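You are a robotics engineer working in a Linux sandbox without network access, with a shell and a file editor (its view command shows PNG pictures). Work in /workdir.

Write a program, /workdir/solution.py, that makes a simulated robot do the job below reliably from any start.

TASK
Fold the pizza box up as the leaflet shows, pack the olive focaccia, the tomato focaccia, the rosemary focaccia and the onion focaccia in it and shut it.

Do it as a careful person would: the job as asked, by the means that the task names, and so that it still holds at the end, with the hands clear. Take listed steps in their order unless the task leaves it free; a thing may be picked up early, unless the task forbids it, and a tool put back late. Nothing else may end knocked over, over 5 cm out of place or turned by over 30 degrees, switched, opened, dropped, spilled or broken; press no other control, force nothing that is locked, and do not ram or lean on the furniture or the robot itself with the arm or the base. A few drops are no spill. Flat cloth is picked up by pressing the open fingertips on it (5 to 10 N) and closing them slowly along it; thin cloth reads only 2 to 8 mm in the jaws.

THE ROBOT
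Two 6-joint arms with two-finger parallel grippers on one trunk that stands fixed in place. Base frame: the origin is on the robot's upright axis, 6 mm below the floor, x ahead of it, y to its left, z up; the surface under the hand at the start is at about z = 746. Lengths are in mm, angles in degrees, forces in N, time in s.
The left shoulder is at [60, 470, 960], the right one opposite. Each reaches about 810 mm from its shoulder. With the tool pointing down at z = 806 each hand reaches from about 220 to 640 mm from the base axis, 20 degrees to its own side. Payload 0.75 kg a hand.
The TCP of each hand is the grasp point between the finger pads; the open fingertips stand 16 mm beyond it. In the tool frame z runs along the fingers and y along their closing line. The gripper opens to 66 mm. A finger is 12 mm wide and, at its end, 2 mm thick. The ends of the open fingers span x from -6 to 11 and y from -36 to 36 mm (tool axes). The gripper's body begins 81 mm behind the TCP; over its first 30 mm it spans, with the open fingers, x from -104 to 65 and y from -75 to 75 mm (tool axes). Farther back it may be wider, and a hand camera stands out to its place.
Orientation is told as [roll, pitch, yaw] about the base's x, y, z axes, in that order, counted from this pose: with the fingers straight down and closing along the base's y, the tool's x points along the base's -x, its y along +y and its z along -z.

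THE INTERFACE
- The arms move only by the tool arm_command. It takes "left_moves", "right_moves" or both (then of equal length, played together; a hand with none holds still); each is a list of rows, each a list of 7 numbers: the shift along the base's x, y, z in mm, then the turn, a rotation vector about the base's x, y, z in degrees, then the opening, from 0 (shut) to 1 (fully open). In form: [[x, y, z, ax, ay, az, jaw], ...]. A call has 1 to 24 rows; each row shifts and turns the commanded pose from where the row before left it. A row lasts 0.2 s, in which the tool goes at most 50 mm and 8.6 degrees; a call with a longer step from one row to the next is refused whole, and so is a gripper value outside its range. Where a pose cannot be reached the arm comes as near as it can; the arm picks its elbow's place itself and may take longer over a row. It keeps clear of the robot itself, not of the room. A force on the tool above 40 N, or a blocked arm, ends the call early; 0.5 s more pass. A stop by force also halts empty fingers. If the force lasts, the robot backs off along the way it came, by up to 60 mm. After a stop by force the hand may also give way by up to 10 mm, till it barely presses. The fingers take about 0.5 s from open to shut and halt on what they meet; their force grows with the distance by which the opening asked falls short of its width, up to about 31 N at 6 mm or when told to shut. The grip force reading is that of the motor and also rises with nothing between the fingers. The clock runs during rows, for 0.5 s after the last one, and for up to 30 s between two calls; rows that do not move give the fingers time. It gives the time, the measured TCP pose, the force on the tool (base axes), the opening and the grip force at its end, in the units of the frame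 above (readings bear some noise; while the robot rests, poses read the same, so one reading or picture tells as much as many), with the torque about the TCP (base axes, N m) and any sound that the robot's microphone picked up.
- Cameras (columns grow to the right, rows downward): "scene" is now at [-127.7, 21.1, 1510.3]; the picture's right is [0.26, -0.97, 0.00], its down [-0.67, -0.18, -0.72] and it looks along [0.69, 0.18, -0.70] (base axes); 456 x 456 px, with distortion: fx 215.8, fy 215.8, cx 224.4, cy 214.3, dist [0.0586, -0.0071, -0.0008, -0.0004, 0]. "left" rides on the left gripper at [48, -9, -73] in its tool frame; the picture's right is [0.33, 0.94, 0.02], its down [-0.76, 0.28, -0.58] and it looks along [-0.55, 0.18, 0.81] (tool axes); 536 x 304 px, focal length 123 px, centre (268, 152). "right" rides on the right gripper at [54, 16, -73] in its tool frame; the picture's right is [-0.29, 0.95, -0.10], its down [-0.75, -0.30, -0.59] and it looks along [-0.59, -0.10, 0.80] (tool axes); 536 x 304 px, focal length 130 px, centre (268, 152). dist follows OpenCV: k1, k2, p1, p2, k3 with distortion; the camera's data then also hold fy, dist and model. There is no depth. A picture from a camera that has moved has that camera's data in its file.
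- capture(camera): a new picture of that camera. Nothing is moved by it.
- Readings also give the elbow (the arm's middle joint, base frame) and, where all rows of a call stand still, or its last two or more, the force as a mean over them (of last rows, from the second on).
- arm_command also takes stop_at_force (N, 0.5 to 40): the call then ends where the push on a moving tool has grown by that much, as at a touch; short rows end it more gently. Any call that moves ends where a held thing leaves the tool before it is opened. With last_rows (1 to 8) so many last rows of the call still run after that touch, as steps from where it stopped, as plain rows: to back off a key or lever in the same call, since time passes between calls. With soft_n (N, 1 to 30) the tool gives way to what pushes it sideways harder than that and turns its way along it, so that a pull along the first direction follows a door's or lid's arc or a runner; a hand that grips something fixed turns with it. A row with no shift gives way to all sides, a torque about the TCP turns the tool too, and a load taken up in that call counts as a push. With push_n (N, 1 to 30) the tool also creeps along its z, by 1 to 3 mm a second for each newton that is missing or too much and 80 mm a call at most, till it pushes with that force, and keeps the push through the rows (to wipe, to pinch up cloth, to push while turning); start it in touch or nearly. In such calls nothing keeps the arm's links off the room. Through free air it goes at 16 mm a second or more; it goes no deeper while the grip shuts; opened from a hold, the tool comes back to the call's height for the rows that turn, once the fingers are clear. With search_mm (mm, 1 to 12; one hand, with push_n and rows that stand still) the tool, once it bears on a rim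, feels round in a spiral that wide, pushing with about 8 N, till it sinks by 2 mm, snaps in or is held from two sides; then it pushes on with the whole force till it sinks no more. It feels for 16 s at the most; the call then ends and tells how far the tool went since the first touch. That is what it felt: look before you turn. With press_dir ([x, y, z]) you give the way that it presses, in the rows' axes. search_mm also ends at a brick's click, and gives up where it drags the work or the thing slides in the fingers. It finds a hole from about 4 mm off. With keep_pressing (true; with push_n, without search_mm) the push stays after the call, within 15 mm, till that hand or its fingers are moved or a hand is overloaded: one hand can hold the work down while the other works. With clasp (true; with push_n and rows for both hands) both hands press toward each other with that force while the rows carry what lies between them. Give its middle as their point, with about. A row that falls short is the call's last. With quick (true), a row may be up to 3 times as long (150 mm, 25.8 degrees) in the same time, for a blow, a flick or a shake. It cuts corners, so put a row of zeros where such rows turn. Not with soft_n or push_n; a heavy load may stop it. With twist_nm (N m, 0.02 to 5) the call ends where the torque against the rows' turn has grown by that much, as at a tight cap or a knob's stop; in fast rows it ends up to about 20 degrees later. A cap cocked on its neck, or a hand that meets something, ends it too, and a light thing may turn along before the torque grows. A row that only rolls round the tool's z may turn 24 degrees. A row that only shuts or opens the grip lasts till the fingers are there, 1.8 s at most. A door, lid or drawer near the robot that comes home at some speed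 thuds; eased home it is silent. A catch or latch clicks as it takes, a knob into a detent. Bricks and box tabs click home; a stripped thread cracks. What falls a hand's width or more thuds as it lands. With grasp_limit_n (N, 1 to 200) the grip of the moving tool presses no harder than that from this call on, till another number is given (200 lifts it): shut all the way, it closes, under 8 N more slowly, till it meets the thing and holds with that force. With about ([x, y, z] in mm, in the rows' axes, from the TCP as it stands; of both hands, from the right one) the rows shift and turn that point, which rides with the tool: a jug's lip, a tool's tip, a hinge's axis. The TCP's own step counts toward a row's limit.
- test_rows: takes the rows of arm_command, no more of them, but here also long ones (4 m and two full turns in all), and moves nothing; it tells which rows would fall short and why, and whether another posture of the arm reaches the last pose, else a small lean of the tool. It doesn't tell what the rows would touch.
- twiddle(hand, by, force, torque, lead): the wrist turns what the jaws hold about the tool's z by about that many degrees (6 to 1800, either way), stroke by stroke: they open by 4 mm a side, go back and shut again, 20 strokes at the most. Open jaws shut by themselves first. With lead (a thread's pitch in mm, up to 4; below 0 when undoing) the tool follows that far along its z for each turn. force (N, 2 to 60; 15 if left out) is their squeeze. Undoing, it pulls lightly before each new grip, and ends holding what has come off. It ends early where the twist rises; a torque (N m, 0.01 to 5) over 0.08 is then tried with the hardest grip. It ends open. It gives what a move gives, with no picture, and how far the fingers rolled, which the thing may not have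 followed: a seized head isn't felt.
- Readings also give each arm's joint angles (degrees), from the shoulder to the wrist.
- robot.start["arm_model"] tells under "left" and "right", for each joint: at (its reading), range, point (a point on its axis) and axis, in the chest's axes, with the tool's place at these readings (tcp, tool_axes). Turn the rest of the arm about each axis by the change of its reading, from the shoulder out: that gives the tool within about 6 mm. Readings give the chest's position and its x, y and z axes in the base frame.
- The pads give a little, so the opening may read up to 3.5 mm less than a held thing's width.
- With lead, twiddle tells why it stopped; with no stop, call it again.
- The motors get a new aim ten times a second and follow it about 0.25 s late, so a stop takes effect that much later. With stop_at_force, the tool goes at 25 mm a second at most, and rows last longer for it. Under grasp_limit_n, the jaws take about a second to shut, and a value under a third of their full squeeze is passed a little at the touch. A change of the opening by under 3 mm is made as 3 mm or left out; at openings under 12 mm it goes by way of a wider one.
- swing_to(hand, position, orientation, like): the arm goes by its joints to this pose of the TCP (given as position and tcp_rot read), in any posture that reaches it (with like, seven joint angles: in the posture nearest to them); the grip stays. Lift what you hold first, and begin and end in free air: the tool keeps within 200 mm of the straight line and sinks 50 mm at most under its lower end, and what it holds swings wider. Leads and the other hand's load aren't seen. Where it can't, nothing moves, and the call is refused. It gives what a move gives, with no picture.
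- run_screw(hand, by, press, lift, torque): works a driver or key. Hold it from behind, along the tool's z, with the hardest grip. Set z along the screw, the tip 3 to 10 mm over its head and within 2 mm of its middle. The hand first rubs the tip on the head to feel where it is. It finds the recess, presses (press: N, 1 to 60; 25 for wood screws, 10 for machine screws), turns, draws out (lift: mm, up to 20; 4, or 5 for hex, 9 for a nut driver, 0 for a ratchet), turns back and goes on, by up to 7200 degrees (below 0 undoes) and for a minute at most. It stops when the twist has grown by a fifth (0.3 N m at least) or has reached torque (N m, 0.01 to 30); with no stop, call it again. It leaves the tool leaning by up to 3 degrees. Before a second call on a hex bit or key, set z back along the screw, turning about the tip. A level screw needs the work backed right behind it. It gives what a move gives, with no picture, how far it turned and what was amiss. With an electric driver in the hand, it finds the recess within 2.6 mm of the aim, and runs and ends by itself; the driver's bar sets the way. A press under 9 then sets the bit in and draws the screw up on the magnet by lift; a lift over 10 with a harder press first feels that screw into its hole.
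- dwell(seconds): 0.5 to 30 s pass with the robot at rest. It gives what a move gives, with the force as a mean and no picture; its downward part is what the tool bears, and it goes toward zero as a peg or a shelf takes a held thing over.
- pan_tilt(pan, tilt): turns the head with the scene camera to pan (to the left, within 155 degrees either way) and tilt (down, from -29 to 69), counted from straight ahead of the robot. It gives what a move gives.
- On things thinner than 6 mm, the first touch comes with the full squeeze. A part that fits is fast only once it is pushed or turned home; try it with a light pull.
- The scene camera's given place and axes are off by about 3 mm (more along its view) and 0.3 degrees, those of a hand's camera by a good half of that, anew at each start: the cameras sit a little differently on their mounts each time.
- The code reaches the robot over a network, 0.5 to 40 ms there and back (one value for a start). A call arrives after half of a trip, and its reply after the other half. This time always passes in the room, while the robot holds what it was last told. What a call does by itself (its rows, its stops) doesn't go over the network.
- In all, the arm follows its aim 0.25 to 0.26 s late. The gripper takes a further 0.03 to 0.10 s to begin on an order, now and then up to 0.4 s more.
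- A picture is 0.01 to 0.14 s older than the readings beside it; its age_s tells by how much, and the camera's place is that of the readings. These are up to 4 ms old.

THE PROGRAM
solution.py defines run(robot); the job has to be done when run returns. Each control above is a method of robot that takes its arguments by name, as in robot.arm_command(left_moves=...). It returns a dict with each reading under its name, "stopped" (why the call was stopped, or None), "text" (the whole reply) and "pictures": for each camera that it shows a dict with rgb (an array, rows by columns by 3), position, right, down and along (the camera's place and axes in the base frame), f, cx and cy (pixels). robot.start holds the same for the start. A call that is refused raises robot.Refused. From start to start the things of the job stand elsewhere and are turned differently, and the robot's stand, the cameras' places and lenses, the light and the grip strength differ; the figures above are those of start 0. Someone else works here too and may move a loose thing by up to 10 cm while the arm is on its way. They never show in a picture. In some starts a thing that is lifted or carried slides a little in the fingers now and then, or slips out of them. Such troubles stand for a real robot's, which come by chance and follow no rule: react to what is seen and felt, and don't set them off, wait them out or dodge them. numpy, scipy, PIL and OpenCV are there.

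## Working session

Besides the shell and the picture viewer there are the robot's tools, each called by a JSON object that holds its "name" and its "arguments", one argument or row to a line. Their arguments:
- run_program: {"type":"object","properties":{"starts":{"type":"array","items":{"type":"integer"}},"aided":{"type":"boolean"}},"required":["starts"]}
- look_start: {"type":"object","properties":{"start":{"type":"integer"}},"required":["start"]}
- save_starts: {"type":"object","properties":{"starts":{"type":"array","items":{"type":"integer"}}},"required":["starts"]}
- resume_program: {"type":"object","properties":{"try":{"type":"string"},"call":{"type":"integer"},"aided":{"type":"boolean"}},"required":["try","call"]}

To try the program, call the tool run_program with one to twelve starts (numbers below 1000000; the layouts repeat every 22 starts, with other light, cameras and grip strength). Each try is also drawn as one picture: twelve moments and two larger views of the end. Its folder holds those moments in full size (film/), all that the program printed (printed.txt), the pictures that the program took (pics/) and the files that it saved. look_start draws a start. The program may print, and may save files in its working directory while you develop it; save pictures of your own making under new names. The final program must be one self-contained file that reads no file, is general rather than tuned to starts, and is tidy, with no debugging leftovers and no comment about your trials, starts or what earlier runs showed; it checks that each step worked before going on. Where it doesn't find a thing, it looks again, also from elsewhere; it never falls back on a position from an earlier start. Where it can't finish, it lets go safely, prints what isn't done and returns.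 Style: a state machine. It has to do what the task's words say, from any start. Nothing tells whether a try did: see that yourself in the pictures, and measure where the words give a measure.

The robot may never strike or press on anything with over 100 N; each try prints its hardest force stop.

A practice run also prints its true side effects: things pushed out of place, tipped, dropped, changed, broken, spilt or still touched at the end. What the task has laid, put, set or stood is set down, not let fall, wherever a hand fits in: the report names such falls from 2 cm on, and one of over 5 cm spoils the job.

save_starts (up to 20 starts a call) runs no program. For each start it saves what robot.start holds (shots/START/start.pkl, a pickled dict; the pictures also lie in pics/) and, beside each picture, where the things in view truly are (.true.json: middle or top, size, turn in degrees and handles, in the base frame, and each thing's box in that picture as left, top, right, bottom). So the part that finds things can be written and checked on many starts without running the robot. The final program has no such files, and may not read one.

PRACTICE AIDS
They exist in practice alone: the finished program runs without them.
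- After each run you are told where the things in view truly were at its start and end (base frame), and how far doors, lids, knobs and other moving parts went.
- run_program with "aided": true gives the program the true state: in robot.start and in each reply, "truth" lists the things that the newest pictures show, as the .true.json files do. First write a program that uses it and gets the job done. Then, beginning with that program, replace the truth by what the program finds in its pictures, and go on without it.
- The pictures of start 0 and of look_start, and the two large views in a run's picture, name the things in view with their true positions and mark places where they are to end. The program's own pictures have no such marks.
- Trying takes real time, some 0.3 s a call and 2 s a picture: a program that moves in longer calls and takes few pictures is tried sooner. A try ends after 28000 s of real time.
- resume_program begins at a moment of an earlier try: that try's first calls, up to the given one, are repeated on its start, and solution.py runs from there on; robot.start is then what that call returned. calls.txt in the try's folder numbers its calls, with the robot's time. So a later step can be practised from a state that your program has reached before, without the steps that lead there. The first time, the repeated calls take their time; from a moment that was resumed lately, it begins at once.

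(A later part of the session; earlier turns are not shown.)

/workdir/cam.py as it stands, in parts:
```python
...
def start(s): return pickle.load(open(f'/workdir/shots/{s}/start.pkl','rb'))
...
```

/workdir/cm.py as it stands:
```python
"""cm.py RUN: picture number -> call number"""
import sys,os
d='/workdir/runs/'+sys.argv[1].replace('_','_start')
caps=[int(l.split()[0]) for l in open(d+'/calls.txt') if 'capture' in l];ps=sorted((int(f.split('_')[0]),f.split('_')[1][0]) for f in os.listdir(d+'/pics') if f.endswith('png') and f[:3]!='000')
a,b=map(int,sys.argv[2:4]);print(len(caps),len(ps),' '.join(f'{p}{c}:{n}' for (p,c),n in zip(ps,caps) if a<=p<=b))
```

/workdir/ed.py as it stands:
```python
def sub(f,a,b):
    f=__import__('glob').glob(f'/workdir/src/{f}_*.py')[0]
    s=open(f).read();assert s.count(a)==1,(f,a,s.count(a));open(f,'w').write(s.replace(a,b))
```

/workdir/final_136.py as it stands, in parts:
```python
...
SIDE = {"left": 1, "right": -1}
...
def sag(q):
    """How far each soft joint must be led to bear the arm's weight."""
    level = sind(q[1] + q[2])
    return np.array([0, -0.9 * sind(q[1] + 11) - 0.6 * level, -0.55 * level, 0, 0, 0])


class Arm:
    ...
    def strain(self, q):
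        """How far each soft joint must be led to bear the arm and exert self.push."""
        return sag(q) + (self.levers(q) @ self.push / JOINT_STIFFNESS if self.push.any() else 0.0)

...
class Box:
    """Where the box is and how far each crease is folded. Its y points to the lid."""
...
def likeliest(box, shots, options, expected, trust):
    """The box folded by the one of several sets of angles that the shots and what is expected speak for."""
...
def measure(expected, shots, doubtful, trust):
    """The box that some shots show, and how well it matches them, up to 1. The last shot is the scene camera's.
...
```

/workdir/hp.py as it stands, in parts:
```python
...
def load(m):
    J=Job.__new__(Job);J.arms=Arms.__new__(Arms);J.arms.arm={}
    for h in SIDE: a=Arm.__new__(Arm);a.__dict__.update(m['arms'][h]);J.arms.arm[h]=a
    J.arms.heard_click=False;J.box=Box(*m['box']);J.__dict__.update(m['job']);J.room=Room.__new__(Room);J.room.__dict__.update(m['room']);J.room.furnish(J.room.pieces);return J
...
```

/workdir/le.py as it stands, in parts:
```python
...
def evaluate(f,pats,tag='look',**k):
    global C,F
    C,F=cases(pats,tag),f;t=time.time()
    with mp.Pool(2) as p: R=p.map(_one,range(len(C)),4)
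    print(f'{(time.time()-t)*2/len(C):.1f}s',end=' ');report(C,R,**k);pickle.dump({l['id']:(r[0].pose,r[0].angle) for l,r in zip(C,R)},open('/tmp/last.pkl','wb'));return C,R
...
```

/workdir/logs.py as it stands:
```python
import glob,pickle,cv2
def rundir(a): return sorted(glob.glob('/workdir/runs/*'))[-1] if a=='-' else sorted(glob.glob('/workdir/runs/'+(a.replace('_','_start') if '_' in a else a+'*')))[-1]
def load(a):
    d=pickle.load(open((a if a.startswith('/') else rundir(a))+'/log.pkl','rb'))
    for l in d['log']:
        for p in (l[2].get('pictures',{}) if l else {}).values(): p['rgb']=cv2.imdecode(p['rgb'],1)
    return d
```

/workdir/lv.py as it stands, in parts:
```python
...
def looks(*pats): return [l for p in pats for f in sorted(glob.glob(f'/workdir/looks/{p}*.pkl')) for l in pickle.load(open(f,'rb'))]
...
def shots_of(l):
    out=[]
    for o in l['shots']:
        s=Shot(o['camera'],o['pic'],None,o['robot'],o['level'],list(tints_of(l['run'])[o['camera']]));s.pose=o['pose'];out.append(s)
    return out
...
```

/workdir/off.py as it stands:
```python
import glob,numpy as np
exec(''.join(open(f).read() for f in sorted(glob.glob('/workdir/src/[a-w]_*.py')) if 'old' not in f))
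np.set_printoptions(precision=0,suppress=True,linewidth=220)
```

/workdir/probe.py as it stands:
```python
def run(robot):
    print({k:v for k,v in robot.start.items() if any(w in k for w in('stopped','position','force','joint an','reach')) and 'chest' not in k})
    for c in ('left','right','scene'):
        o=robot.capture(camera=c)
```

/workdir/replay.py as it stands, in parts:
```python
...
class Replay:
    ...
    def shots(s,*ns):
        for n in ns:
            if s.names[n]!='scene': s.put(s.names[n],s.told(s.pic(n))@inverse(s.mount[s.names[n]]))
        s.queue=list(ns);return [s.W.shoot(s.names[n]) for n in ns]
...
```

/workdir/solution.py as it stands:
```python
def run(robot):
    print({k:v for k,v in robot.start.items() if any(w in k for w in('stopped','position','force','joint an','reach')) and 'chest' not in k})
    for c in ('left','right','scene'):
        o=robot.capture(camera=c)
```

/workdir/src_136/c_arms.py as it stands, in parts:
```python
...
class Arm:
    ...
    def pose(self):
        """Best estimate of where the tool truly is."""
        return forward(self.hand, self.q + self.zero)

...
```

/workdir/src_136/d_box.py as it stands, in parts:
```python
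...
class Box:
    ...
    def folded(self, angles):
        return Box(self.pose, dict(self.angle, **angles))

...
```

{"name": "resume_program", "arguments": {
  "try": "136_start176",
  "call": 241
}}

```text
start 176: the program ran to its end; ended at 489 s after 3 calls; force stops 0; side effects: focaccia box is still touched; picture: runs/139_start176/film.png
truly, at the start (base frame, mm): pizza box middle [386.0, 265.0, 748.0], turned -14.0 degrees; olive focaccia middle [342.0, -114.0, 770.0], turned -11.0 degrees; pizza box inside top [387.0, 267.0, 749.0], turned -14.0 degrees; tomato focaccia middle [394.0, -64.0, 770.0], turned 48.0 degrees; rosemary focaccia middle [465.0, -84.0, 770.0], turned -84.0 degrees; onion focaccia middle [404.0, -181.0, 770.0], turned -129.0 degrees; serving board middle [404.0, -99.0, 753.0], turned 144.0 degrees; pizza box inner wall middle [348.0, 110.0, 748.0], turned to -0.0 degrees (shut 90.0, open 0.0); pizza box wall top middle [354.0, 136.0, 748.0], turned to -0.0 degrees (shut 90.0, open 0.0); pizza box front wall middle [361.0, 163.0, 748.0], turned to -0.0 degrees (shut 90.0, open 0.0); pizza box left front ear middle [239.0, 191.0, 748.0], turned to -0.0 degrees (shut 90.0, open 0.0); pizza box left side middle [264.0, 295.0, 748.0], turned to 0.0 degrees (shut 90.0, open 0.0); pizza box right front ear middle [483.0, 131.0, 748.0], turned to -0.0 degrees (shut 90.0, open 0.0); pizza box right side middle [508.0, 235.0, 748.0], turned to 0.0 degrees (shut 90.0, open 0.0); pizza box back wall middle [412.0, 368.0, 748.0], turned to -0.0 degrees (shut 90.0, open 0.0); pizza box left back ear middle [290.0, 397.0, 748.0], turned to 0.0 degrees (shut 90.0, open 0.0)
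truly, at the end (base frame, mm): pizza box middle [369.0, 243.0, 748.0], turned 24.0 degrees; olive focaccia middle [342.0, -114.0, 770.0], turned -11.0 degrees; pizza box inside top [369.0, 244.0, 749.0], turned 24.0 degrees; tomato focaccia middle [394.0, -64.0, 770.0], turned 48.0 degrees; rosemary focaccia middle [465.0, -84.0, 770.0], turned -84.0 degrees; onion focaccia middle [404.0, -181.0, 770.0], turned -129.0 degrees; pizza box left front ear middle [311.0, 100.0, 771.0], turned to -14.7 degrees (shut 90.0, open 0.0); pizza box left side middle [274.0, 201.0, 772.0], turned to 83.5 degrees (shut 90.0, open 0.0); pizza box left back ear middle [226.0, 293.0, 771.0], turned to -15.0 degrees (shut 90.0, open 0.0); pizza box back wall middle [327.0, 340.0, 748.0], turned to 0.0 degrees (shut 90.0, open 0.0); pizza box wall top middle [423.0, 121.0, 748.0], turned to 0.4 degrees (shut 90.0, open 0.0); pizza box inner wall middle [434.0, 97.0, 748.0], turned to -0.0 degrees (shut 90.0, open 0.0); pizza box front wall middle [412.0, 146.0, 748.0], turned to 0.0 degrees (shut 90.0, open 0.0); pizza box left lid wing middle [179.0, 387.0, 748.0], turned to 0.1 degrees (shut 90.0, open 0.0); pizza box lid middle [286.0, 431.0, 748.0], turned to -0.0 degrees (shut 90.0, open 0.0); serving board middle [404.0, -99.0, 753.0], turned 144.0 degrees
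truly, parts that move: pizza box inner wall turns from 90 (shut) to 0 (open) degrees: -0 at the start, -0 to -0 on the way, -0 at the end; pizza box wall top turns from 90 (shut) to 0 (open) degrees: -0 at the start, -0 to 0.4 on the way, 0.4 at the end; pizza box front wall turns from 90 (shut) to 0 (open) degrees: -0 at the start, -0.1 to 0.7 on the way, 0 at the end; pizza box left front ear turns from 90 (shut) to 0 (open) degrees: -0 at the start, -33 to 0.1 on the way, -14.7 at the end; pizza box left side turns from 90 (shut) to 0 (open) degrees: 0 at the start, 0 to 149.8 on the way, 83.5 at the end; pizza box right front ear turns from 90 (shut) to 0 (open) degrees: -0 at the start, -8.3 to -0 on the way, -1 at the end; pizza box right side turns from 90 (shut) to 0 (open) degrees: 0 at the start, 0 to 140.1 on the way, 81.5 at the end; pizza box back wall turns from 90 (shut) to 0 (open) degrees: -0 at the start, -0.9 to 0.1 on the way, 0 at the end
{'stopped': None, 'left_position': [272.8, 241.9, 766.6], 'left_force': [0.0, -0.1, 17.9], 'left_grip_force': 25.0, 'left_joint angles': [34.6, 17.5, 0.0, 142.0, 77.8, 20.0, -27.5], 'right_position': [317.5, 56.2, 772.1], 'right_force': [-0.3, -0.5, 0.5], 'right_grip_force': 23.3, 'right_joint angles': [63.7, 42.8, 0.0, 94.4, 60.8, 0.8, -90.2]}
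```

```bash
cd /workdir; cp final_136.py solution.py; cat > /tmp/a.py <<'E'
import sys; sys.path.insert(0,'/workdir')
from lv import *
import zlib,os
s=pickle.load(open('shots/176/start.pkl','rb'));m=s['arm_model']['right'];print(m if not isinstance(m,dict) else {k:v for k,v in m.items()})
B=[];Q=collections.defaultdict(list)
fs=sorted(glob.glob('runs/1[01]*/log.pkl'));print(len(fs))
for f in fs:
    L=pickle.load(open(f,'rb'))
    for n,mk in L['marks'].items():
        try: a=pickle.loads(zlib.decompress(mk))['arms']
        except Exception as e: continue
        for h in SIDE: B.append(a[h]['bias'])
    q=[(min(l[2][h+'_joint angles'][5] for l in L['log'] if l and h+'_joint angles' in l[2])) for h in SIDE];print(f[5:-8],q,end='; ')
B=np.abs(B);print();print(np.percentile(B,[50,90,99,100],axis=0))
E=[(l['true'][1]['near front ear'],l['true'][1]['far front ear']) for l in looks('09','10') if l['step']==2 and l['true'] and l['true'][1]['near front ear']<5];print(np.percentile(E,[0,10,50,90],axis=0))
E=[(l['true'][1]['near back ear'],l['true'][1]['far back ear']) for l in looks('09','10') if l['step']==6 and l['true']];print(np.percentile(E,[0,10,50,90],axis=0))
E
python3 /tmp/a.py
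```

```text
{'at': [53.6, 24.41, 0.0, 65.16, 0.07, 91.89, 53.19], 'range': [[-175.0, 175.0], [-104.0, 70.0], [0.0, 0.0], [2.0, 178.0], [-175.0, 175.0], [-105.0, 126.0], [-175.0, 175.0]], 'point': [[60.0, -470.0, -48.1], [60.0, -470.0, 0.0], [60.0, -470.0, 0.0], [165.7, -326.5, 248.6], [284.4, -165.6, 250.0], [343.8, -85.1, 250.8], [342.1, -87.2, 146.1]], 'axis': [[0.0, 0.0, 1.0], [-0.8049, 0.5934, 0.0], [0.0, 0.0, 0.0], [-0.8049, 0.5934, 0.0], [0.5934, 0.8049, 0.0074], [-0.8049, 0.5934, 0.0012], [-0.0162, -0.0199, -0.9997]], 'slides': [False, False, False, False, False, False, False], 'tcp': [340.6, -89.0, 51.1], 'tool_axes': [[-0.9999, -0.0063, 0.0155], [-0.0066, 0.9998, -0.0198], [-0.0154, -0.0199, -0.9997]]}
48
100_start111 [20.3, 22.1]; 100_start114 [21.1, 24.5]; 100_start220 [22.1, 24.7]; 100_start222 [20.7, 20.2]; 100_start223 [18.3, 24.2]; 100_start225 [19.2, 23.7]; 100_start226 [18.5, 19.4]; 100_start227 [20.3, 25.4]; 100_start228 [20.8, 19.6]; 100_start229 [19.7, 25.1]; 100_start230 [20.2, 19.9]; 101_start110 [20.2, 10.5]; 101_start111 [15.3, 10.7]; 101_start113 [13.8, 12.4]; 101_start114 [20.2, 17.3]; 101_start118 [18.1, 14.9]; 101_start227 [19.8, 9.3]; 104_start110 [20.3, 10.3]; 104_start113 [18.9, 9.5]; 104_start121 [12.8, 12.5]; 104_start122 [16.3, 14.9]; 104_start123 [17.7, 13.4]; 104_start124 [16.3, 15.9]; 104_start125 [20.3, 11.0]; 104_start126 [18.9, 12.8]; 106_start135 [20.8, 20.4]; 106_start221 [20.2, 14.8]; 106_start224 [21.3, 23.4]; 106_start231 [22.4, 17.7]; 106_start232 [21.4, 21.2]; 106_start233 [20.1, 15.3]; 107_start135 [20.5, 20.5]; 107_start224 [21.5, 23.9]; 107_start231 [22.4, 18.4]; 107_start233 [20.2, 24.9]; 107_start234 [20.0, 21.5]; 108_start231 [22.5, 20.4]; 109_start233 [20.4, 14.9]; 110_start231 [22.2, 20.3]; 111_start231 [22.2, 20.2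]; 112_start233 [20.6, 15.3]; 113_start224 [21.4, 23.6]; 114_start231 [22.1, 20.6]; 117_start144 [20.7, 20.4]; 117_start145 [19.5, 13.8]; 117_start147 [20.7, 11.3]; 118_start147 [70.5, 10.2]; 119_start147 [36.7, 9.8]; 
[[0.1 0.1 0.2 0.1 0.2 0.2]
 [0.2 0.4 0.5 0.5 0.4 0.6]
 [0.4 0.6 0.9 1.1 0.8 1.2]
 [0.9 0.7 1.4 2.  1.2 1.7]]
[[-13.8  -3.8]
 [-13.3  -2.1]
 [-11.   -0.6]
 [ -7.9  -0.4]]
[[-14.1  -5.5]
 [-12.8  -2.4]
 [-10.1  -0.7]
 [ -7.3  -0.5]]
```

```bash
cd /workdir; python3 cm.py 136_176 500 612; cat hp.py; cp probe.py solution.py
```

```text
136 136 500l:460 504l:464 505r:465 506s:466 514r:474 515s:475 547l:507 548r:508 549s:509 552l:512 555l:515 556r:516 557s:517 563l:523 564r:524 565s:525 573l:533 574r:534 575s:535 583l:543 584r:544 585s:545 593l:553 594r:554 595s:555 601l:561 605l:565 606r:566 607s:567 611r:571 612s:572
import glob,pickle,zlib,sys,numpy as np
import solution as s
from solution import *
class Stop(Exception): pass
def load(m):
    J=Job.__new__(Job);J.arms=Arms.__new__(Arms);J.arms.arm={}
    for h in SIDE: a=Arm.__new__(Arm);a.__dict__.update(m['arms'][h]);J.arms.arm[h]=a
    J.arms.heard_click=False;J.box=Box(*m['box']);J.__dict__.update(m['job']);J.room=Room.__new__(Room);J.room.__dict__.update(m['room']);J.room.furnish(J.room.pieces);return J
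dig=s.digging
for f in sorted(glob.glob('runs/10[146]*/log.pkl')+glob.glob('runs/117*/log.pkl')+glob.glob('runs/09*/log.pkl')):
    M=pickle.load(open(f,'rb'))['marks'];last={}
    for n,m in M.items():
        m=pickle.loads(zlib.decompress(m));last[m['job']['number']]=m
    t=''
    for k in (0,1,2,3,4,6):
        if k not in last: continue
        try: J=load(last[k])
        except Exception as e: break
        res=[]
        for d in (lambda R:0,dig):
            s.digging=d;got={}
            cr=J.crowding
            def crowd(hand,poses,jaw,avoid): got['avoid']=avoid;return Job.crowding(J,hand,poses,jaw,avoid)
            J.crowding=crowd
            def hold(hand,pose,force):
                w=J.box.balls();w=w[w[:,2]>J.box.pose[2,3]+12]
                res.append((abs(np.degrees(np.arcsin(pose[2,1]))),np.degrees(np.arccos(-pose[2,2])),float(awkwardness(J.room,hand,pose,0)),float(gap(hull(hand,pose,0),got['avoid'])),min(99,float(gap(hull(hand,pose,0),w)))));raise Stop
            J.hold=hold
            try: getattr(J,STEPS[k].skill)(STEPS[k].part)
            except Stop: pass
        if res[0][0]>38: t+=f' {k}:'+'->'.join(' '.join(f'{v:.0f}' for v in r) for r in res)+';'
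    if len(last)>2: print(f[5:-8],t)
```

{"name": "resume_program", "arguments": {
  "try": "136_start176",
  "call": 515
}}

```text
start 176: the program ran to its end; ended at 1033 s after 3 calls; force stops 3, the hardest at 44 N; side effects: none; picture: runs/140_start176/film.png
truly, at the start (base frame, mm): pizza box middle [386.0, 265.0, 748.0], turned -14.0 degrees; olive focaccia middle [342.0, -114.0, 770.0], turned -11.0 degrees; pizza box inside top [387.0, 267.0, 749.0], turned -14.0 degrees; tomato focaccia middle [394.0, -64.0, 770.0], turned 48.0 degrees; rosemary focaccia middle [465.0, -84.0, 770.0], turned -84.0 degrees; onion focaccia middle [404.0, -181.0, 770.0], turned -129.0 degrees; serving board middle [404.0, -99.0, 753.0], turned 144.0 degrees; pizza box inner wall middle [348.0, 110.0, 748.0], turned to -0.0 degrees (shut 90.0, open 0.0); pizza box wall top middle [354.0, 136.0, 748.0], turned to -0.0 degrees (shut 90.0, open 0.0); pizza box front wall middle [361.0, 163.0, 748.0], turned to -0.0 degrees (shut 90.0, open 0.0); pizza box left front ear middle [239.0, 191.0, 748.0], turned to -0.0 degrees (shut 90.0, open 0.0); pizza box left side middle [264.0, 295.0, 748.0], turned to 0.0 degrees (shut 90.0, open 0.0); pizza box right front ear middle [483.0, 131.0, 748.0], turned to -0.0 degrees (shut 90.0, open 0.0); pizza box right side middle [508.0, 235.0, 748.0], turned to 0.0 degrees (shut 90.0, open 0.0); pizza box back wall middle [412.0, 368.0, 748.0], turned to -0.0 degrees (shut 90.0, open 0.0); pizza box left back ear middle [290.0, 397.0, 748.0], turned to 0.0 degrees (shut 90.0, open 0.0)
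truly, at the end (base frame, mm): pizza box middle [374.0, 269.0, 748.0], turned -3.0 degrees; olive focaccia middle [343.0, -113.0, 770.0], turned -12.0 degrees; pizza box inside top [374.0, 271.0, 749.0], turned -3.0 degrees; tomato focaccia middle [396.0, -64.0, 770.0], turned 47.0 degrees; rosemary focaccia middle [467.0, -85.0, 770.0], turned -84.0 degrees; onion focaccia middle [404.0, -181.0, 770.0], turned -130.0 degrees; pizza box left back ear middle [270.0, 380.0, 771.0], turned to -12.3 degrees (shut 90.0, open 0.0); pizza box left lid wing middle [271.0, 485.0, 748.0], turned to 0.1 degrees (shut 90.0, open 0.0); pizza box lid middle [386.0, 475.0, 748.0], turned to 0.0 degrees (shut 90.0, open 0.0); pizza box back wall middle [380.0, 375.0, 748.0], turned to -0.0 degrees (shut 90.0, open 0.0); pizza box lid flap middle [392.0, 571.0, 748.0], turned to 0.7 degrees (shut 90.0, open 0.0); pizza box left side middle [270.0, 276.0, 772.0], turned to 83.4 degrees (shut 90.0, open 0.0); pizza box right back ear middle [485.0, 368.0, 772.0], turned to -1.0 degrees (shut 90.0, open 0.0); pizza box right lid wing middle [502.0, 471.0, 748.0], turned to 0.1 degrees (shut 90.0, open 0.0); pizza box right side middle [478.0, 263.0, 772.0], turned to 81.8 degrees (shut 90.0, open 0.0); pizza box left front ear middle [284.0, 176.0, 774.0], turned to 45.3 degrees (shut 90.0, open 0.0)
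truly, parts that move: pizza box inner wall turns from 90 (shut) to 0 (open) degrees: -0 at the start, -2.8 to 12 on the way, -1.4 at the end; pizza box wall top turns from 90 (shut) to 0 (open) degrees: -0 at the start, -0 to 94.9 on the way, 36.2 at the end; pizza box front wall turns from 90 (shut) to 0 (open) degrees: -0 at the start, -0 to 53.7 on the way, 9 at the end; pizza box left front ear turns from 90 (shut) to 0 (open) degrees: -0 at the start, -0 to 76.4 on the way, 45.3 at the end; pizza box left side turns from 90 (shut) to 0 (open) degrees: 0 at the start, 0 to 84.1 on the way, 83.4 at the end; pizza box right front ear turns from 90 (shut) to 0 (open) degrees: -0 at the start, -0 to 82.8 on the way, 82.4 at the end; pizza box right side turns from 90 (shut) to 0 (open) degrees: 0 at the start, 0 to 84.5 on the way, 81.8 at the end; pizza box back wall turns from 90 (shut) to 0 (open) degrees: -0 at the start, -2.1 to 0.3 on the way, -0 at the end
{'stopped': None, 'left_position': [304.0, 457.7, 979.1], 'left_force': [2.3, -0.1, 0.1], 'left_grip_force': 0.0, 'left_joint angles': [-20.0, -21.8, 0.0, 132.5, 30.1, 71.8, -36.1], 'right_position': [102.7, 178.5, 1175.2], 'right_force': [-1.2, -3.8, 0.0], 'right_grip_force': 0.0, 'right_joint angles': [74.3, 29.4, 0.0, 71.7, 116.7, 48.7, -41.9]}
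```

```bash
cd /workdir; cp final_136.py solution.py; diff -r src src_136 && echo same; cat > /tmp/ev.py <<'E'
import sys; sys.path.insert(0,'/workdir')
from le import *
import le
def f(l): return measure(Box(*l['expect']),shots_of(l),l['doubtful'],l['trust'])
_c=le.cases
le.cases=lambda p,t:[l for l in _c(p,t) if l.get('doubtful') and l['true']]
evaluate(f,['100','101','104','117'],lim=(3.5,1.5,9))
E
time python3 /tmp/ev.py
python3 - <<'E'
from ed import sub
sub('c','''        lag = self.ordered - self.q - self.strain(self.q)
        sliding''','''        lag = self.ordered - self.q - self.strain(self.q)
        if np.abs(lag).max() > MOST_LAG:
            return
        sliding''')
sub('c','''JOINT_STIFFNESS = np.array([1.25, 4.8, 3.7, 1.2, 2.0, 0.4])
''','''JOINT_STIFFNESS = np.array([1.25, 4.8, 3.7, 1.2, 2.0, 0.4])
MOST_LAG = 5.0
''')
sub('c','''"""In free air, splits each joint's lag behind its command into friction and sag."""''','''"""In free air, splits each joint's lag behind its command into friction and sag, unless it is too large for either."""''')
sub('e','''                box = likeliest(box, shots, [{name: max(least, box.angle[name] + a)} for a in range(-14, 15, 2)], box, 5)
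''','''                box = likeliest(box, shots, [{name: max(least, box.angle[name] + a)} for a in range(-14, 15, 2)], box, 5)
        for name in doubtful:
            if "front ear" in name:
                box = likeliest(box, shots, [{name: a} for a in range(0, 115, 3)], expected, trust)
''')
E
python3 /tmp/ev.py
```

```text
same
3.3s 189 pose [[0.9, 2.7, 5.8], [0.8, 1.5, 3.2], [0.2, 0.4, 1.2]] fit [0.4, 0.54, 0.68]
fs:-0±2 ns:-3±6 nfe:2±7 ffe:-1±6 front:1±2 top:-1±2 inner:12±13 fbe:1±2 nbe:-0±2 back:-0±1 fw:-2±4 nw:-1±2 flap:-0±1 lid:-0±1
18 01_110#342s5 ns=66/86; 01_110#411s6 top*=3/81 fs*=78/89 ffe*=99/90 ns*=12/89; 01_110#474s6 top*=3/92 inner*=99/87 ns*=6/90; 01_110#551s6 top*=3/93 inner*=99/86 ns*=9/90; 01_113#220s2 nfe*=96/86 P[-6,-1,0]f0.66; 01_113#269s3 nfe=96/86; 01_113#324s4 nfe=96/85; 01_113#351s5 nfe=96/85; 01_114#212s2 P[-5,1,0]f0.71; 01_227#189s2 P[-5,-1,0]f0.76; 01_227#429s8 P[-3,-2,0]f0.78; 04_113#214s2 nfe*=96/82 P[-4,0,0]f0.63; 04_113#259s3 nfe=96/82; 04_113#293s4 nfe=96/82; 04_113#340s5 nfe=96/82; 04_122#407s8 P[-3,-2,0]f0.85; 04_122#421s9 P[-2,-3,0]f0.79; 04_122#513s11 P[-4,0,0]f0.71
Still running in the background as job /tmp/bash_jobs.1000/26a5ab9c9c94 (pid 21566).
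real	5m14.544s
user	10m15.459s
sys	0m2.728s
```

```bash
cd /workdir; tail -3 /tmp/bash_jobs.1000/26a5ab9c9c94/stdout; cat > /tmp/a.py <<'E'
import sys; sys.path.insert(0,'/workdir')
from replay import *
np.set_printoptions(precision=0,suppress=True,linewidth=200)
R=Replay('136_176');W=R.W
B=Box(*pickle.load(open('/tmp/b176.pkl','rb')))
sh=R.shots(285,289,290,291);B,m=measure(B.folded({'near front ear':86}),sh,{'near front ear':0},12);print(B.pose[:3,3],B.yaw(),m,{k:round(v) for k,v in B.angle.items() if v})
E
python3 /tmp/a.py; ls *.py | tr '\n' ' '; sed -n 330,600p src/j_skills.py
```

```text
3.4s 189 pose [[0.9, 2.7, 5.8], [0.8, 1.5, 3.2], [0.2, 0.4, 1.2]] fit [0.4, 0.54, 0.68]
fs:-0±2 ns:-3±6 nfe:2±5 ffe:-1±4 front:1±2 top:-1±2 inner:12±13 fbe:1±2 nbe:-0±2 back:-0±1 fw:-2±4 nw:-1±2 flap:-0±1 lid:-0±1
18 01_110#342s5 ns=66/86; 01_110#411s6 top*=3/81 fs*=78/89 ffe*=99/90 ns*=12/89; 01_110#474s6 top*=3/92 inner*=99/87 ns*=6/90; 01_110#551s6 top*=3/93 inner*=99/86 ns*=9/90; 01_113#220s2 P[-6,-1,0]f0.67; 01_113#269s3 nfe=96/86; 01_113#324s4 nfe=96/85; 01_113#351s5 nfe=96/85; 01_114#212s2 P[-5,1,0]f0.71; 01_227#189s2 P[-5,-1,0]f0.76; 01_227#429s8 P[-3,-2,0]f0.78; 04_113#214s2 P[-4,0,0]f0.63; 04_113#259s3 nfe=96/82; 04_113#293s4 nfe=96/82; 04_113#340s5 nfe=96/82; 04_122#407s8 P[-3,-2,0]f0.85; 04_122#421s9 P[-2,-3,0]f0.79; 04_122#513s11 P[-4,0,0]f0.71
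[373. 242. 749.] 23.438811515991365 0.5986806848133454 {'far side': 79, 'near side': 72, 'near front ear': 33}
bd.py cal0.py cal1.py cal2.py cal3.py cam.py cm.py det.py ed.py f114.py fe.py final.py final_086.py final_092.py final_105.py final_115.py final_123.py final_136.py fit0.py fk.py fk2.py fk3.py fk4.py fl.py fn.py fn2.py fn3.py fn4.py fs.py fv.py fw.py fx.py fx0.py fx2.py fx3.py fx4.py geo_truth.py gs.py handview.py hp.py kin0.py le.py leaf.py lg.py lib0.py lk.py logs.py lv.py mkfood.py mkfood2.py mklook.py mkrooms.py mont.py mv.py off.py oor.py pc.py peek.py peek_sol.py plan0.py pm.py probe.py replay.py res.py res2.py seq.py sim.py solution.py stiff.py summ.py summ2.py t.py t2.py t3.py topview.py trk.py trk2.py trk3.py tv.py up0.py up1.py up2.py up3.py vv.py         arms, start, grip = self.arms, self.box.angle[name], functools.partial(twisting_pose, self.box, name)
        self.approach("left", drawn_back(grip(start), 70), 1)
        arms.reach("left", grip(start), speed=20)
        arms.pinch("left")
        note('pinch', 'left')
        arms.move("left", *map(grip, np.linspace(start, over, 9)), speed=10)
        arms.wait(3)
        note('twisted', 'left', peek=1)
        arms.move("left", *map(grip, np.linspace(over, 72, 4)), speed=10)
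        arms.move("left", jaw=0.3)
        arms.move("left", drawn_back(grip(72), 70))
        self.busy.remove("left")

    def flatten_wing(self, name):
        """Squeezes a standing wing flat against the lid, so that it springs back only to upright."""
        arms, jaws = self.arms, functools.partial(flattening_pose, self.box, name)
        astride = jaws(30, 14, below=7)
        entry = [drawn_back(jaws(30, 14, below=below), back) for below, back in ((19, 100), (15, 65), (8, 35))]
        self.approach("left", entry[0], 1)
        arms.reach("left", *entry, astride, jaws(41, 30), speed=12)
        arms.move("left", jaws(41, 63), speed=6)
        for twist, inward, jaw in ((33, 60, 0.55), (24, 54, 0.28), (6, 46, 0)):
            arms.move("left", jaws(twist, inward, jaw), jaw=jaw, speed=4)
            note('squeeze', 'left')
        arms.wait(3)
        note('flat', 'left', peek=1)
        flat = arms["left"].width < 14
        arms.move("left", jaws(20, 40), jaw=1, speed=8)
        arms.move("left", astride, *entry[::-1], speed=20)
        self.busy.remove("left")
        if not flat:
            raise Trouble(f"the {name} did not fold flat")

    def fold_wing(self, name):
        self.hold_front()
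        if self.box.angle[name] < 55:
            self.twist_rim(name)
            self.box = self.box.folded({name: 69})
        self.flatten_wing(name)

    def fold_flap(self, _):
        self.hold_front()
        self.twist_rim("flap")

    def elbow_room(self, grip):
        """How near the open right hand comes to the box on its way down to a grip, or to each of many."""
        return np.min([gap(hull("right", raised(grip, height), PICKING_JAW), self.box.balls()) for height in (0, 15, 30, 45)], 0)

    def grips(self, piece, slot):
        """The easiest grip on a focaccia, and the pose that then sets it in its slot."""
        picks = [(piece_grip(piece @ frame(rz(end)), pitch, roll), pitch, abs(roll) / 1.5 + abs(pitch) / 10)
                 for end in (0, 180) for pitch in range(-15, 26, 5) for roll in (0, 6, -6, 12, -12)]
        poses, pitches, costs = map(np.array, zip(*picks))
        leans = np.array(slot_pitches(slot))
        drops = np.array([piece_grip(slot_pose(self.box, slot), lean) for lean in leans])
        costs += unease("right", poses) + 4 * excess(5 - self.elbow_room(poses))
        total = costs[:, None] + unease("right", drops) + (pitches[:, None] - leans) ** 2 / 25
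        pick, drop = np.unravel_index(total.argmin(), total.shape)
        note('grips', pitch=pitches[pick], lean=leans[drop], cost=total.min(), room=self.elbow_room(poses[pick]))
        return poses[pick], raised(drops[drop], 15 * abs(sind(pitches[pick] - leans[drop])))

    def hemmed_in(self, piece):
        return self.elbow_room(self.grips(piece, SLOTS[-1])[0]) < 0

    def call_for_room(self, piece, size):
        """Breaks off, so that the box is shifted out of an oblong round a focaccia."""
        self.plan_around([piece], size)
        raise Trouble("a focaccia is too near the box")

    def sight(self, piece):
        """Finds a focaccia again in a new view; returns its pose and how far its corners lie from where they were expected."""
        near = [pose for pose, _ in self.pieces_near(piece[:3, 3], 140) if apart(pose, piece) < 32]
        if not near:
            raise Trouble("a focaccia is no longer where it was")
        twins = near[0] @ frame(rz([0, 180]))
        misses = np.linalg.norm(apply(twins - piece, CORNERS * PIECE / 2)[..., :2], axis=-1).max(1)
        note('piece', piece=twins[0], moved=misses.min())
        return twins[misses.argmin()], misses.min()

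    def close_in(self, piece, slot):
        """Comes down over a focaccia until two close views agree; returns its pose and those that grip it and set it in its slot."""
        for _ in range(4):
            grip, drop = self.grips(piece, slot)
            hold = inverse(piece) @ grip
            self.travel("right", raised(grip, 85), PICKING_JAW)
            piece, miss = self.sight(piece)
            if miss < 20:
                self.arms.reach("right", raised(piece @ hold, 60), raised(piece @ hold, 34), speed=12)
                piece, miss = self.sight(piece)
                if miss < 10:
                    return piece, piece @ hold, drop
        raise Trouble("the views of a focaccia do not agree")

    def grasp(self, grip):
        """Grips a focaccia gently, easing the fingertips off the board if they drag; returns the pose that sets it back."""
        arms, arm = self.arms, self.arms["right"]
        self.busy.add("right")
        arms.reach("right", raised(grip, 26), speed=8)
        arms.reach("right", grip, speed=8)
        back = arm.pose
        arms.move("right", jaw=0, grasp_limit_n=3.5)
        for _ in range(6):
            arms.wait(0.7)
            if arm.width < 1.1 * PIECE[1]:
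                break
            arms.nudge("right", 3 * EZ)
        note('GRASP', 'right')
        return back

    def check_load(self):
        if not 31 < self.arms["right"].width < 52:
            raise Trouble("the focaccia is not between the fingers")

    def lift(self):
        goal = self.arms["right"].goal
        self.check_load()
        self.arms.move("right", raised(goal, excess(self.room.level + CARRYING_HEIGHT - goal[2, 3])), speed=12)
        self.check_load()

    def set_down(self, pose):
        """Carries the lifted focaccia to where the hand is in a pose, and leaves it there."""
        arms, arm = self.arms, self.arms["right"]
        self.travel("right", raised(pose, self.room.level + CARRYING_HEIGHT - pose[2, 3]), below=12)
        arms.reach("right", raised(pose, 26), speed=12)
        self.check_load()
        arms.reach("right", pose, speed=6)
        note('SET', 'right')
        arms.move("right", jaw=(arm.width + 9) / OPENING)
        arms.move("right", drawn_back(pose, 25), raised(drawn_back(pose, 25), 50), speed=10, grasp_limit_n=200)
        self.busy.remove("right")

    def transfer(self, piece, slot):
        """Takes a focaccia to its slot, or back to where it lay if it slides in the fingers or the way is barred."""
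        piece, grip, drop = self.close_in(piece, slot)
        back, gripped = self.grasp(grip), self.shoot("right")
        self.lift()
        try:
            alike = resemblance(gripped, self.shoot("right"), piece)
            note('seat', like=int(100 * alike))
            if alike < 0.6:
                raise Trouble("the focaccia has slid in the fingers")
            self.set_down(drop)
        except Trouble:
            self.lift()
            self.set_down(back)
            raise

    def take_stock(self):
        """Looks into the box. Returns the slots that a focaccia takes up, and the focaccias that fell in and can be gripped."""
        pieces, seen, strays = [piece.pose for piece in self.pieces_under(self.box.pose[:3, 3])], set(), []
        places = np.reshape([apply(inverse(self.box.pose), piece[:3, 3])[:2] for piece in pieces], (-1, 2))
        for piece, slot in zip(*linear_sum_assignment(cdist(places, SLOTS))):
            if SLOTS[slot] in self.filled or self.hemmed_in(pieces[piece]):
                seen.add(SLOTS[slot])
            else:
                strays.append(pieces[piece])
        return seen, strays

    def topping_side(self, foot):
        """Looks at one face of a focaccia that stands on edge; returns the direction in which its topping faces."""
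        middle = apply(foot, PIECE[1] / 2 * EZ)
        R, costs = attitudes("right", middle)
        views = viewing_pose(middle, R, 200)
        slants = unit(apply(views, CAMERA) - middle) @ foot[:3, 1]
        best = (costs + self.crowding("right", views, 1, self.box.balls()) + 80 * excess(0.6 - abs(slants))).argmin()
        self.travel("right", views[best], 1, below=30)
        face = foot @ frame(rx(-90 * np.sign(slants[best])), PIECE[1] / 2 * EZ)
        return face[:3, 2] if is_topped(self.shoot("right"), face) else -face[:3, 2]

    def tip_over(self, foot):
        """Nudges a focaccia that stands on edge with a rising stroke, so that it comes to lie with its topping up."""
        out, spot = self.topping_side(foot), apply(foot, 36 * EZ)
        if self.room.inland[cell_of(spot - 55 * out)] < 0:
            raise Trouble("a focaccia stands too near the table's edge to be tipped over")
        R, costs = attitudes("right", spot)
        strokes = np.stack([tip_at(spot + distance * (out - 0.36 * EZ), R) for distance in (29, -22)], 1)
        start, end = strokes[(costs + effort(self.room, "right", strokes, 0) + 40 * excess(R[..., 2] @ out)).argmin()]
        self.travel("right", raised(start, 60), 0, below=30)
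        self.arms.reach("right", start, speed=12)
        self.arms.move("right", end, speed=3)
        self.arms.move("right", raised(end, 50))

    def lay_flat(self, spots):
        """Looks at the spots for a focaccia that stands on edge and tips it over; tells whether there was one."""
        for span in (270, 120):
            foot, score = max((self.upright_under(spot, span) for spot in spots), key=lambda found: found[1])
            if score < 0.4:
                return False
            spots = [foot[:3, 3]]
        note('foot', foot=foot)
        if gap(np.array([[*foot[:3, 3], 65]]), self.box.balls()) < 0:
            self.call_for_room(foot, (110, 130))
        self.tip_over(foot)
        return True

    def next_piece(self):
        """The pose of the focaccia beside the box whose kind is next in turn, or None if none is found."""
        wanted, spots = list(HUES.values())[min(len(self.filled), len(HUES) - 1):], self.room.search_spots()
        pieces = self.gather(len(wanted), spots)
        for _ in range(3):
            if len(pieces) >= len(wanted) or not self.lay_flat(spots):
                break
            pieces = self.gather(len(wanted), spots)
        if not pieces:
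            return None
        note(f'hues {[(100*p.hue).astype(int).tolist() for p in pieces]}')
        return pieces[linear_sum_assignment(cdist(wanted, [piece.hue for piece in pieces], "sqeuclidean"))[1][0]].pose

    def pack(self, _):
        self.release_front()
        for _ in range(2 * len(SLOTS)):
            seen, strays = self.take_stock()
            note(f'PACKED {len(seen)}/{len(self.filled)} {len(strays)}', food=1)
            slot = min(SLOTS, key=lambda slot: (slot in self.filled, slot in seen))
            if slot in self.filled & seen:
                break
            piece = strays[0] if strays else self.next_piece()
            if piece is None:
                break
            if self.hemmed_in(piece):
                self.call_for_room(piece, (70, 100))
            self.transfer(piece, slot)
            self.filled.add(slot)
        if len(self.filled | seen) < len(SLOTS):
            raise Trouble("a focaccia was not found")
        self.plan_around([])

    def shut_lid(self, _):
        self.release_front()
        arms, box, start = self.arms, self.box, self.box.angle["back"] + self.box.angle["lid"] - 5
        fence, stroke = functools.partial(fence_pose, box), functools.partial(closing_stroke, box)

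        def check_lid():
            if np.linalg.norm(arms["left"].force) > 22:
                raise Trouble("the lid is caught on its way")

        def lead(slopes, speed):
            arms.follow("left", legs(stroke, slopes), speed, 4, check_lid)

        self.approach("right", fence(-101.5, -43, 85, 52), 0.4)
        arms.reach("right", fence(-101.5, -43, 46, 52), speed=12)
        arms.move("right", fence(-101.5, -43, 43, 52))
        arms.pinch("right")
        arms.move("right", push=-12 * EZ)
        self.approach("left", drawn_back(stroke(start)[0], 55), stroke(start)[1])
        arms.reach("left", stroke(start)[0], speed=15)
        lead([start, 60, 90, 110, 124, 136], 10)
        arms.move("right", jaw=0.3, push=ZERO)
        arms.move("right", fence(-101.5, -80, 62, 52), fence(-90, -108, 62, 52), fence(-20, -105, 40), fence(-20, -93, 36), jaw=1, speed=15)
        lead([136, 148, 162], 5)
        arms.reach("right", fence(-20, -108, 44), fence(-20, -108, 74), fence(-20, -98, 73), speed=8)
        tuck = [[(fence(-20, y, z), 1.0, box.way(load * EY))] for y, z, load in ((-84, 68, 3), (-70, 62, 6), (-70, 62, 6))]
        arms.follow("right", tuck, 3, 6)
        lead([162, 170], 4)
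        arms.move("right", fence(-20, -100, 62), fence(-20, -100, 40), fence(-20, -92, 36), push=ZERO, speed=10)
        lead([170, 176, 181], 4)
        arms.move("left", push=box.way([0, -3, -16]))
        note('pressed', 'left', peek=1)
        arms.wait(5)
        self.let_go("left", up=110)
        arms.move("right", fence(-20, -105, 40))
        self.let_go("right")
```

```bash
cd /workdir; cat pc.py; echo ----; cat mkrooms.py; ls *.pkl; ls runs | grep -E "^(115|116|123|124|136)_" | tr '\n' ' '; nproc
```

```text
from cam import *
import time,sys,inspect
src=''.join(open(f).read() for f in sorted(glob.glob('/workdir/src/[a-w]_*.py')))
exec(src.replace("    return (np.array(costs) ** 3)","    global CC;CC=np.array(costs)\n    return (np.array(costs) ** 3)"));np.set_printoptions(precision=0,suppress=True,linewidth=220)
TP=pickle.load(open('/workdir/true_poses.pkl','rb'));ims=[]
for a in sys.argv[1:]:
    s,k=map(int,a.split(','))
    st=start(s);c,y=TP[s];b=Box(frame(rz(np.degrees(y)),c));sh=Shot('scene',st['pictures']['scene'],None,c[2])
    R=Room(sh,b,np.vstack([Arm(h,st).balls() for h in SIDE]))
    R.furnish([frame(rz(t['yaw']),t['centre']) for n,t in truth(s).items() if n.endswith('focaccia') and 'goal' not in n])
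    C=place_costs(R,k,PLACES);i=C.argmin();T=PLACES[i];print(a,T[:2,3],round(atan2d(T[1,0],T[0,0])),CC[:,i])
    im=np.dstack([sh.from_above(sh.rgb[...,j],R.level) for j in range(3)]).astype('uint8').copy()
    for m,col in((R.table,(0,255,0)),(R.board,(255,0,0)),(R.ramp>0,(0,0,255))): cv2.drawContours(im,cv2.findContours(np.uint8(m),0,1)[0],-1,col,1)
    bx=Box(raised(T,c[2]),{n:v for d in STEPS[:k] for n,v in d.result.items()});im[cell_of(bx.balls())]=(255,255,0)
    ims.append(cv2.resize(im[:175,60:330][::-1,::-1],None,fx=2,fy=2))
ims+=[ims[0]*0]*(-len(ims)%3)
Image.fromarray(np.vstack([np.hstack(ims[i:i+3]) for i in range(0,len(ims),3)])).save('pics/m.png')
----
from cam import *
exec(open('off.py').read())
import logs
TP=pickle.load(open('/workdir/true_poses.pkl','rb'));out={}
RUN={0:'081_0',1:'081_1',2:'081_2',3:'082_25',4:'081_4',5:'082_27',7:'082_29',15:'082_37'}
E={6:(72,57,178,66),8:(123,67,233,63),9:(62,44,172,55),10:(97,57,212,50),11:(140,57,244,75),12:(112,62,220,63),13:(87,71,196,68),14:(100,62,205,66),16:(123,72,228,46),17:(98,50,207,66),18:(112,60,220,68),19:(118,80,223,58),21:(135,62,241,58),20:(100,45,205,25)}
for s in range(22):
    c,y=TP[s];b=Box(frame(rz(np.degrees(y)),c))
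    if s in RUN:
        d=logs.load(RUN[s]);n=min(d['shots']);sh=Shot('scene',d['log'][n-1][2]['pictures']['scene'],None,c[2]);R=Room(sh,b,d['shots'][n]['robot'])
    else:
        st=start(s);sh=Shot('scene',st['pictures']['scene'],None,c[2]);R=Room(sh,b,np.vstack([Arm(h,st).balls() for h in SIDE]))
        P=np.array([[60+4*(199-v),-620+4*(349-u),0] for u,v in np.reshape(E[s],(2,2))]);P=np.vstack([P,(P+unit((P-sh.pose[:3,3])*[1,1,0])*400)[::-1]])
        R.leaflet=cv2.fillPoly(np.zeros(R.table.shape,'uint8'),[np.int32((P[:,:2]-GRID[0,0,:2])/4)[:,::-1].copy()],1)>0
        R.table=convex(R.table|R.leaflet);R.inland=CELL*(distance_transform_edt(R.table)-distance_transform_edt(~R.table))
        R.ramp*=0;inward=unit((sh.pose[:3,3]-GRID)*[1,1,0])
        for depth in np.arange(0,170,CELL): R.ramp[R.leaflet[cell_of(GRID+depth*inward)]]=12+1.55*depth
    R.pieces=[frame(rz(t['yaw']),t['centre']) for n,t in truth(s).items() if n.endswith('focaccia') and 'goal' not in n]
    out[s]=(b.pose,{k:v for k,v in R.__dict__.items() if k!='distance'},np.dstack([sh.from_above(sh.rgb[...,j],R.level) for j in range(3)]).astype('uint8'))
pickle.dump(out,open('rooms.pkl','wb'))
crops.pkl
food.pkl
food2.pkl
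rooms.pkl
true_poses.pkl
upright.pkl
115_start139 115_start140 115_start141 115_start142 115_start143 115_start144 115_start145 115_start146 115_start147 115_start148 115_start149 115_start150 116_start147 123_start151 123_start152 123_start153 123_start154 123_start155 123_start156 123_start157 123_start158 123_start159 123_start160 123_start161 123_start169 124_start157 136_start162 136_start163 136_start164 136_start165 136_start166 136_start167 136_start168 136_start170 136_start171 136_start172 136_start176 136_start179 2
```

```bash
cd /workdir; cat sim.py; cat off.py
```

```text
"""kinematic dry run of the whole job: sim.py [-v] layouts"""
import pickle,sys,time
exec(open('/workdir/off.py').read())
ROOMS=pickle.load(open('/workdir/rooms.pkl','rb'));from cam import start
def note(*a,**k): pass
def measure(b,*a): return b,1
class Rob:
    Refused=ZeroDivisionError
class FA(Arms):
    def play(s,plans,**o):
        n=max(map(len,plans.values()));H={}
        for h in SIDE:
            a=s.arm[h];p=plans.get(h,[(a.goal,a.jaw,a.push)]);p=p+p[-1:]*(n-len(p));T=np.array([x[0] for x in p]);H[h]=hull(h,T,p[-1][1])
            if h in plans:
                q=joints_for(h,T);w=np.linalg.norm(wrist(h,T),axis=1);x,y,z,r=np.moveaxis(H[h][:,:-6],-1,0);sx,sy,sz=shoulder(h)
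                body=(np.minimum(np.maximum(x-BODY_FRONT,z-BODY_TOP),np.maximum(np.hypot(x-sx,y-sy)-68,z-sz-55))-r).min()
                m=np.minimum(q-JOINT_RANGE[:,0],JOINT_RANGE[:,1]-q).min(0);k=h[0].upper()
                s.rec(k+f'q{m.argmin()+1}',m.min(),5);s.rec(k+'far',602-w.max(),14);s.rec(k+'near',w.min()-145,15);s.rec(k+'body',body,8);s.rec(k+'room',s.J.room.gap(H[h][:,14:] if s.J.number==13 else H[h]).min(),6)
                s.rec(k+'jump',-np.abs(np.diff([a.q,*q],axis=0)).max(),-35);s.rec(k+'box',gap(H[h][:,14:],s.J.box.balls()).min() if s.J.number not in(4,9,10,11,12,14) and not s.shifting or not s.J.busy else 99,0)
                a.goal,a.jaw,a.push=p[-1];a.q=a.aim=a.ordered=a.q_before=q[-1];a.width=max(a.jaw*66,40 if s.J.number==13 else 8)
        s.rec('arms',min(gap(a,b) for a,b in zip(*H.values())),-1 if s.J.number==5 else 3);s.sounds=['click']
    def rec(s,k,v,lim):
        if v<min(lim,s.bad.get(k,(999,))[0]):
            f=sys._getframe();w=[]
            while f: w+=[f.f_code.co_name];f=f.f_back
            s.bad[k]=(v,[x for x in w if x not in('rec','play','move','reach','nudge','follow')][0])
    def wait(s,t): pass
    def settle(s,*a,**k): pass
    def bear(s,*a): pass
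Arm.learn=lambda s:None
class FJ(Job):
    def land(s,hand,pose,jaw,clear=60.):
        s.approach(hand,raised(pose,clear),jaw);s.arms.move(hand,raised(pose,-3));s.arms.move(hand,pose);return ZERO
    def pry(s,name):
        s.arms['left'].force=s.box.way(20*PANELS[name].out)+20*EZ;r=Job.pry(s,name);s.arms['left'].force=ZERO;return r
    def shoot(s,c): return type('S',(),dict(camera=c))
    def pieces_near(s,*a): return []
    def confirm(s,*a): pass
    def measure(s,*a,**k): return True
    def pack(s,_):
        s.release_front()
        for P,slot in zip(s.room.pieces,SLOTS):
            g,d=s.grips(P,slot);[s.pieces_under(p) for p in s.room.search_spots()[:2+6*(slot==SLOTS[0])]];s.travel('right',raised(g,85));s.arms.move('right',g,raised(g,70));s.travel('right',raised(d,70),.6,below=12);s.arms.move('right',d,raised(d,70));s.pieces_under(s.box.pose[:3,3])
def fmt(A):
    t=' '.join(f'{k}{v:.0f}:{w}' for k,(v,w) in A.bad.items());A.bad={};return f'<{t}>' if t else ''
def one(s):
    rng=np.random.default_rng(s);r=Rob();r.start=start(s%22);J=FJ(r);A=J.arms=FA(r);A.J=J;A.bad={};A.shifting=0
    P,d,_=ROOMS[s%22];J.box=Box(P);J.room=Room.__new__(Room);J.room.__dict__.update(d);J.room.furnish(J.room.pieces);J.planner=Planner(J.room);J.park(*SIDE);J.look();A.bad={};o=f'{s}:'
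    for J.number,st in enumerate(STEPS):
        T=J.planner.better_place(J.number,J.box.pose)
        if T is not None:
            A.shifting=1;(J.slide if J.number else J.drag)(T);A.shifting=0;J.box.pose=T@frame(rz(rng.normal()*1.5),[*rng.normal(size=2)*3,0]);J.look()
            o+=f' ({T[0,3]:.0f},{T[1,3]:.0f},{atan2d(T[1,0],T[0,0]):.0f})'+fmt(A)
        o+=f' {(50*place_costs(J.room,J.number,raised(J.box.pose,-J.box.pose[2,3])[None])[0])**(1/3):.0f}'
        getattr(J,st.skill)(st.part);J.box=J.box.folded(st.result)
        J.box.pose=J.box.pose@{4:frame(rz(2),[4,6,0]),5:frame(rz(-1),[-6,18,0])}.get(J.number,np.eye(4));J.look();t=fmt(A);o+=f'[{J.number}]'*bool(t)+t
    return o
if __name__=='__main__':
    import multiprocessing as mp
    for o in mp.Pool(2).imap(one,list(map(int,sys.argv[1:])) or range(22)): print(o,flush=True)
import glob,numpy as np
exec(''.join(open(f).read() for f in sorted(glob.glob('/workdir/src/[a-w]_*.py')) if 'old' not in f))
np.set_printoptions(precision=0,suppress=True,linewidth=220)
```

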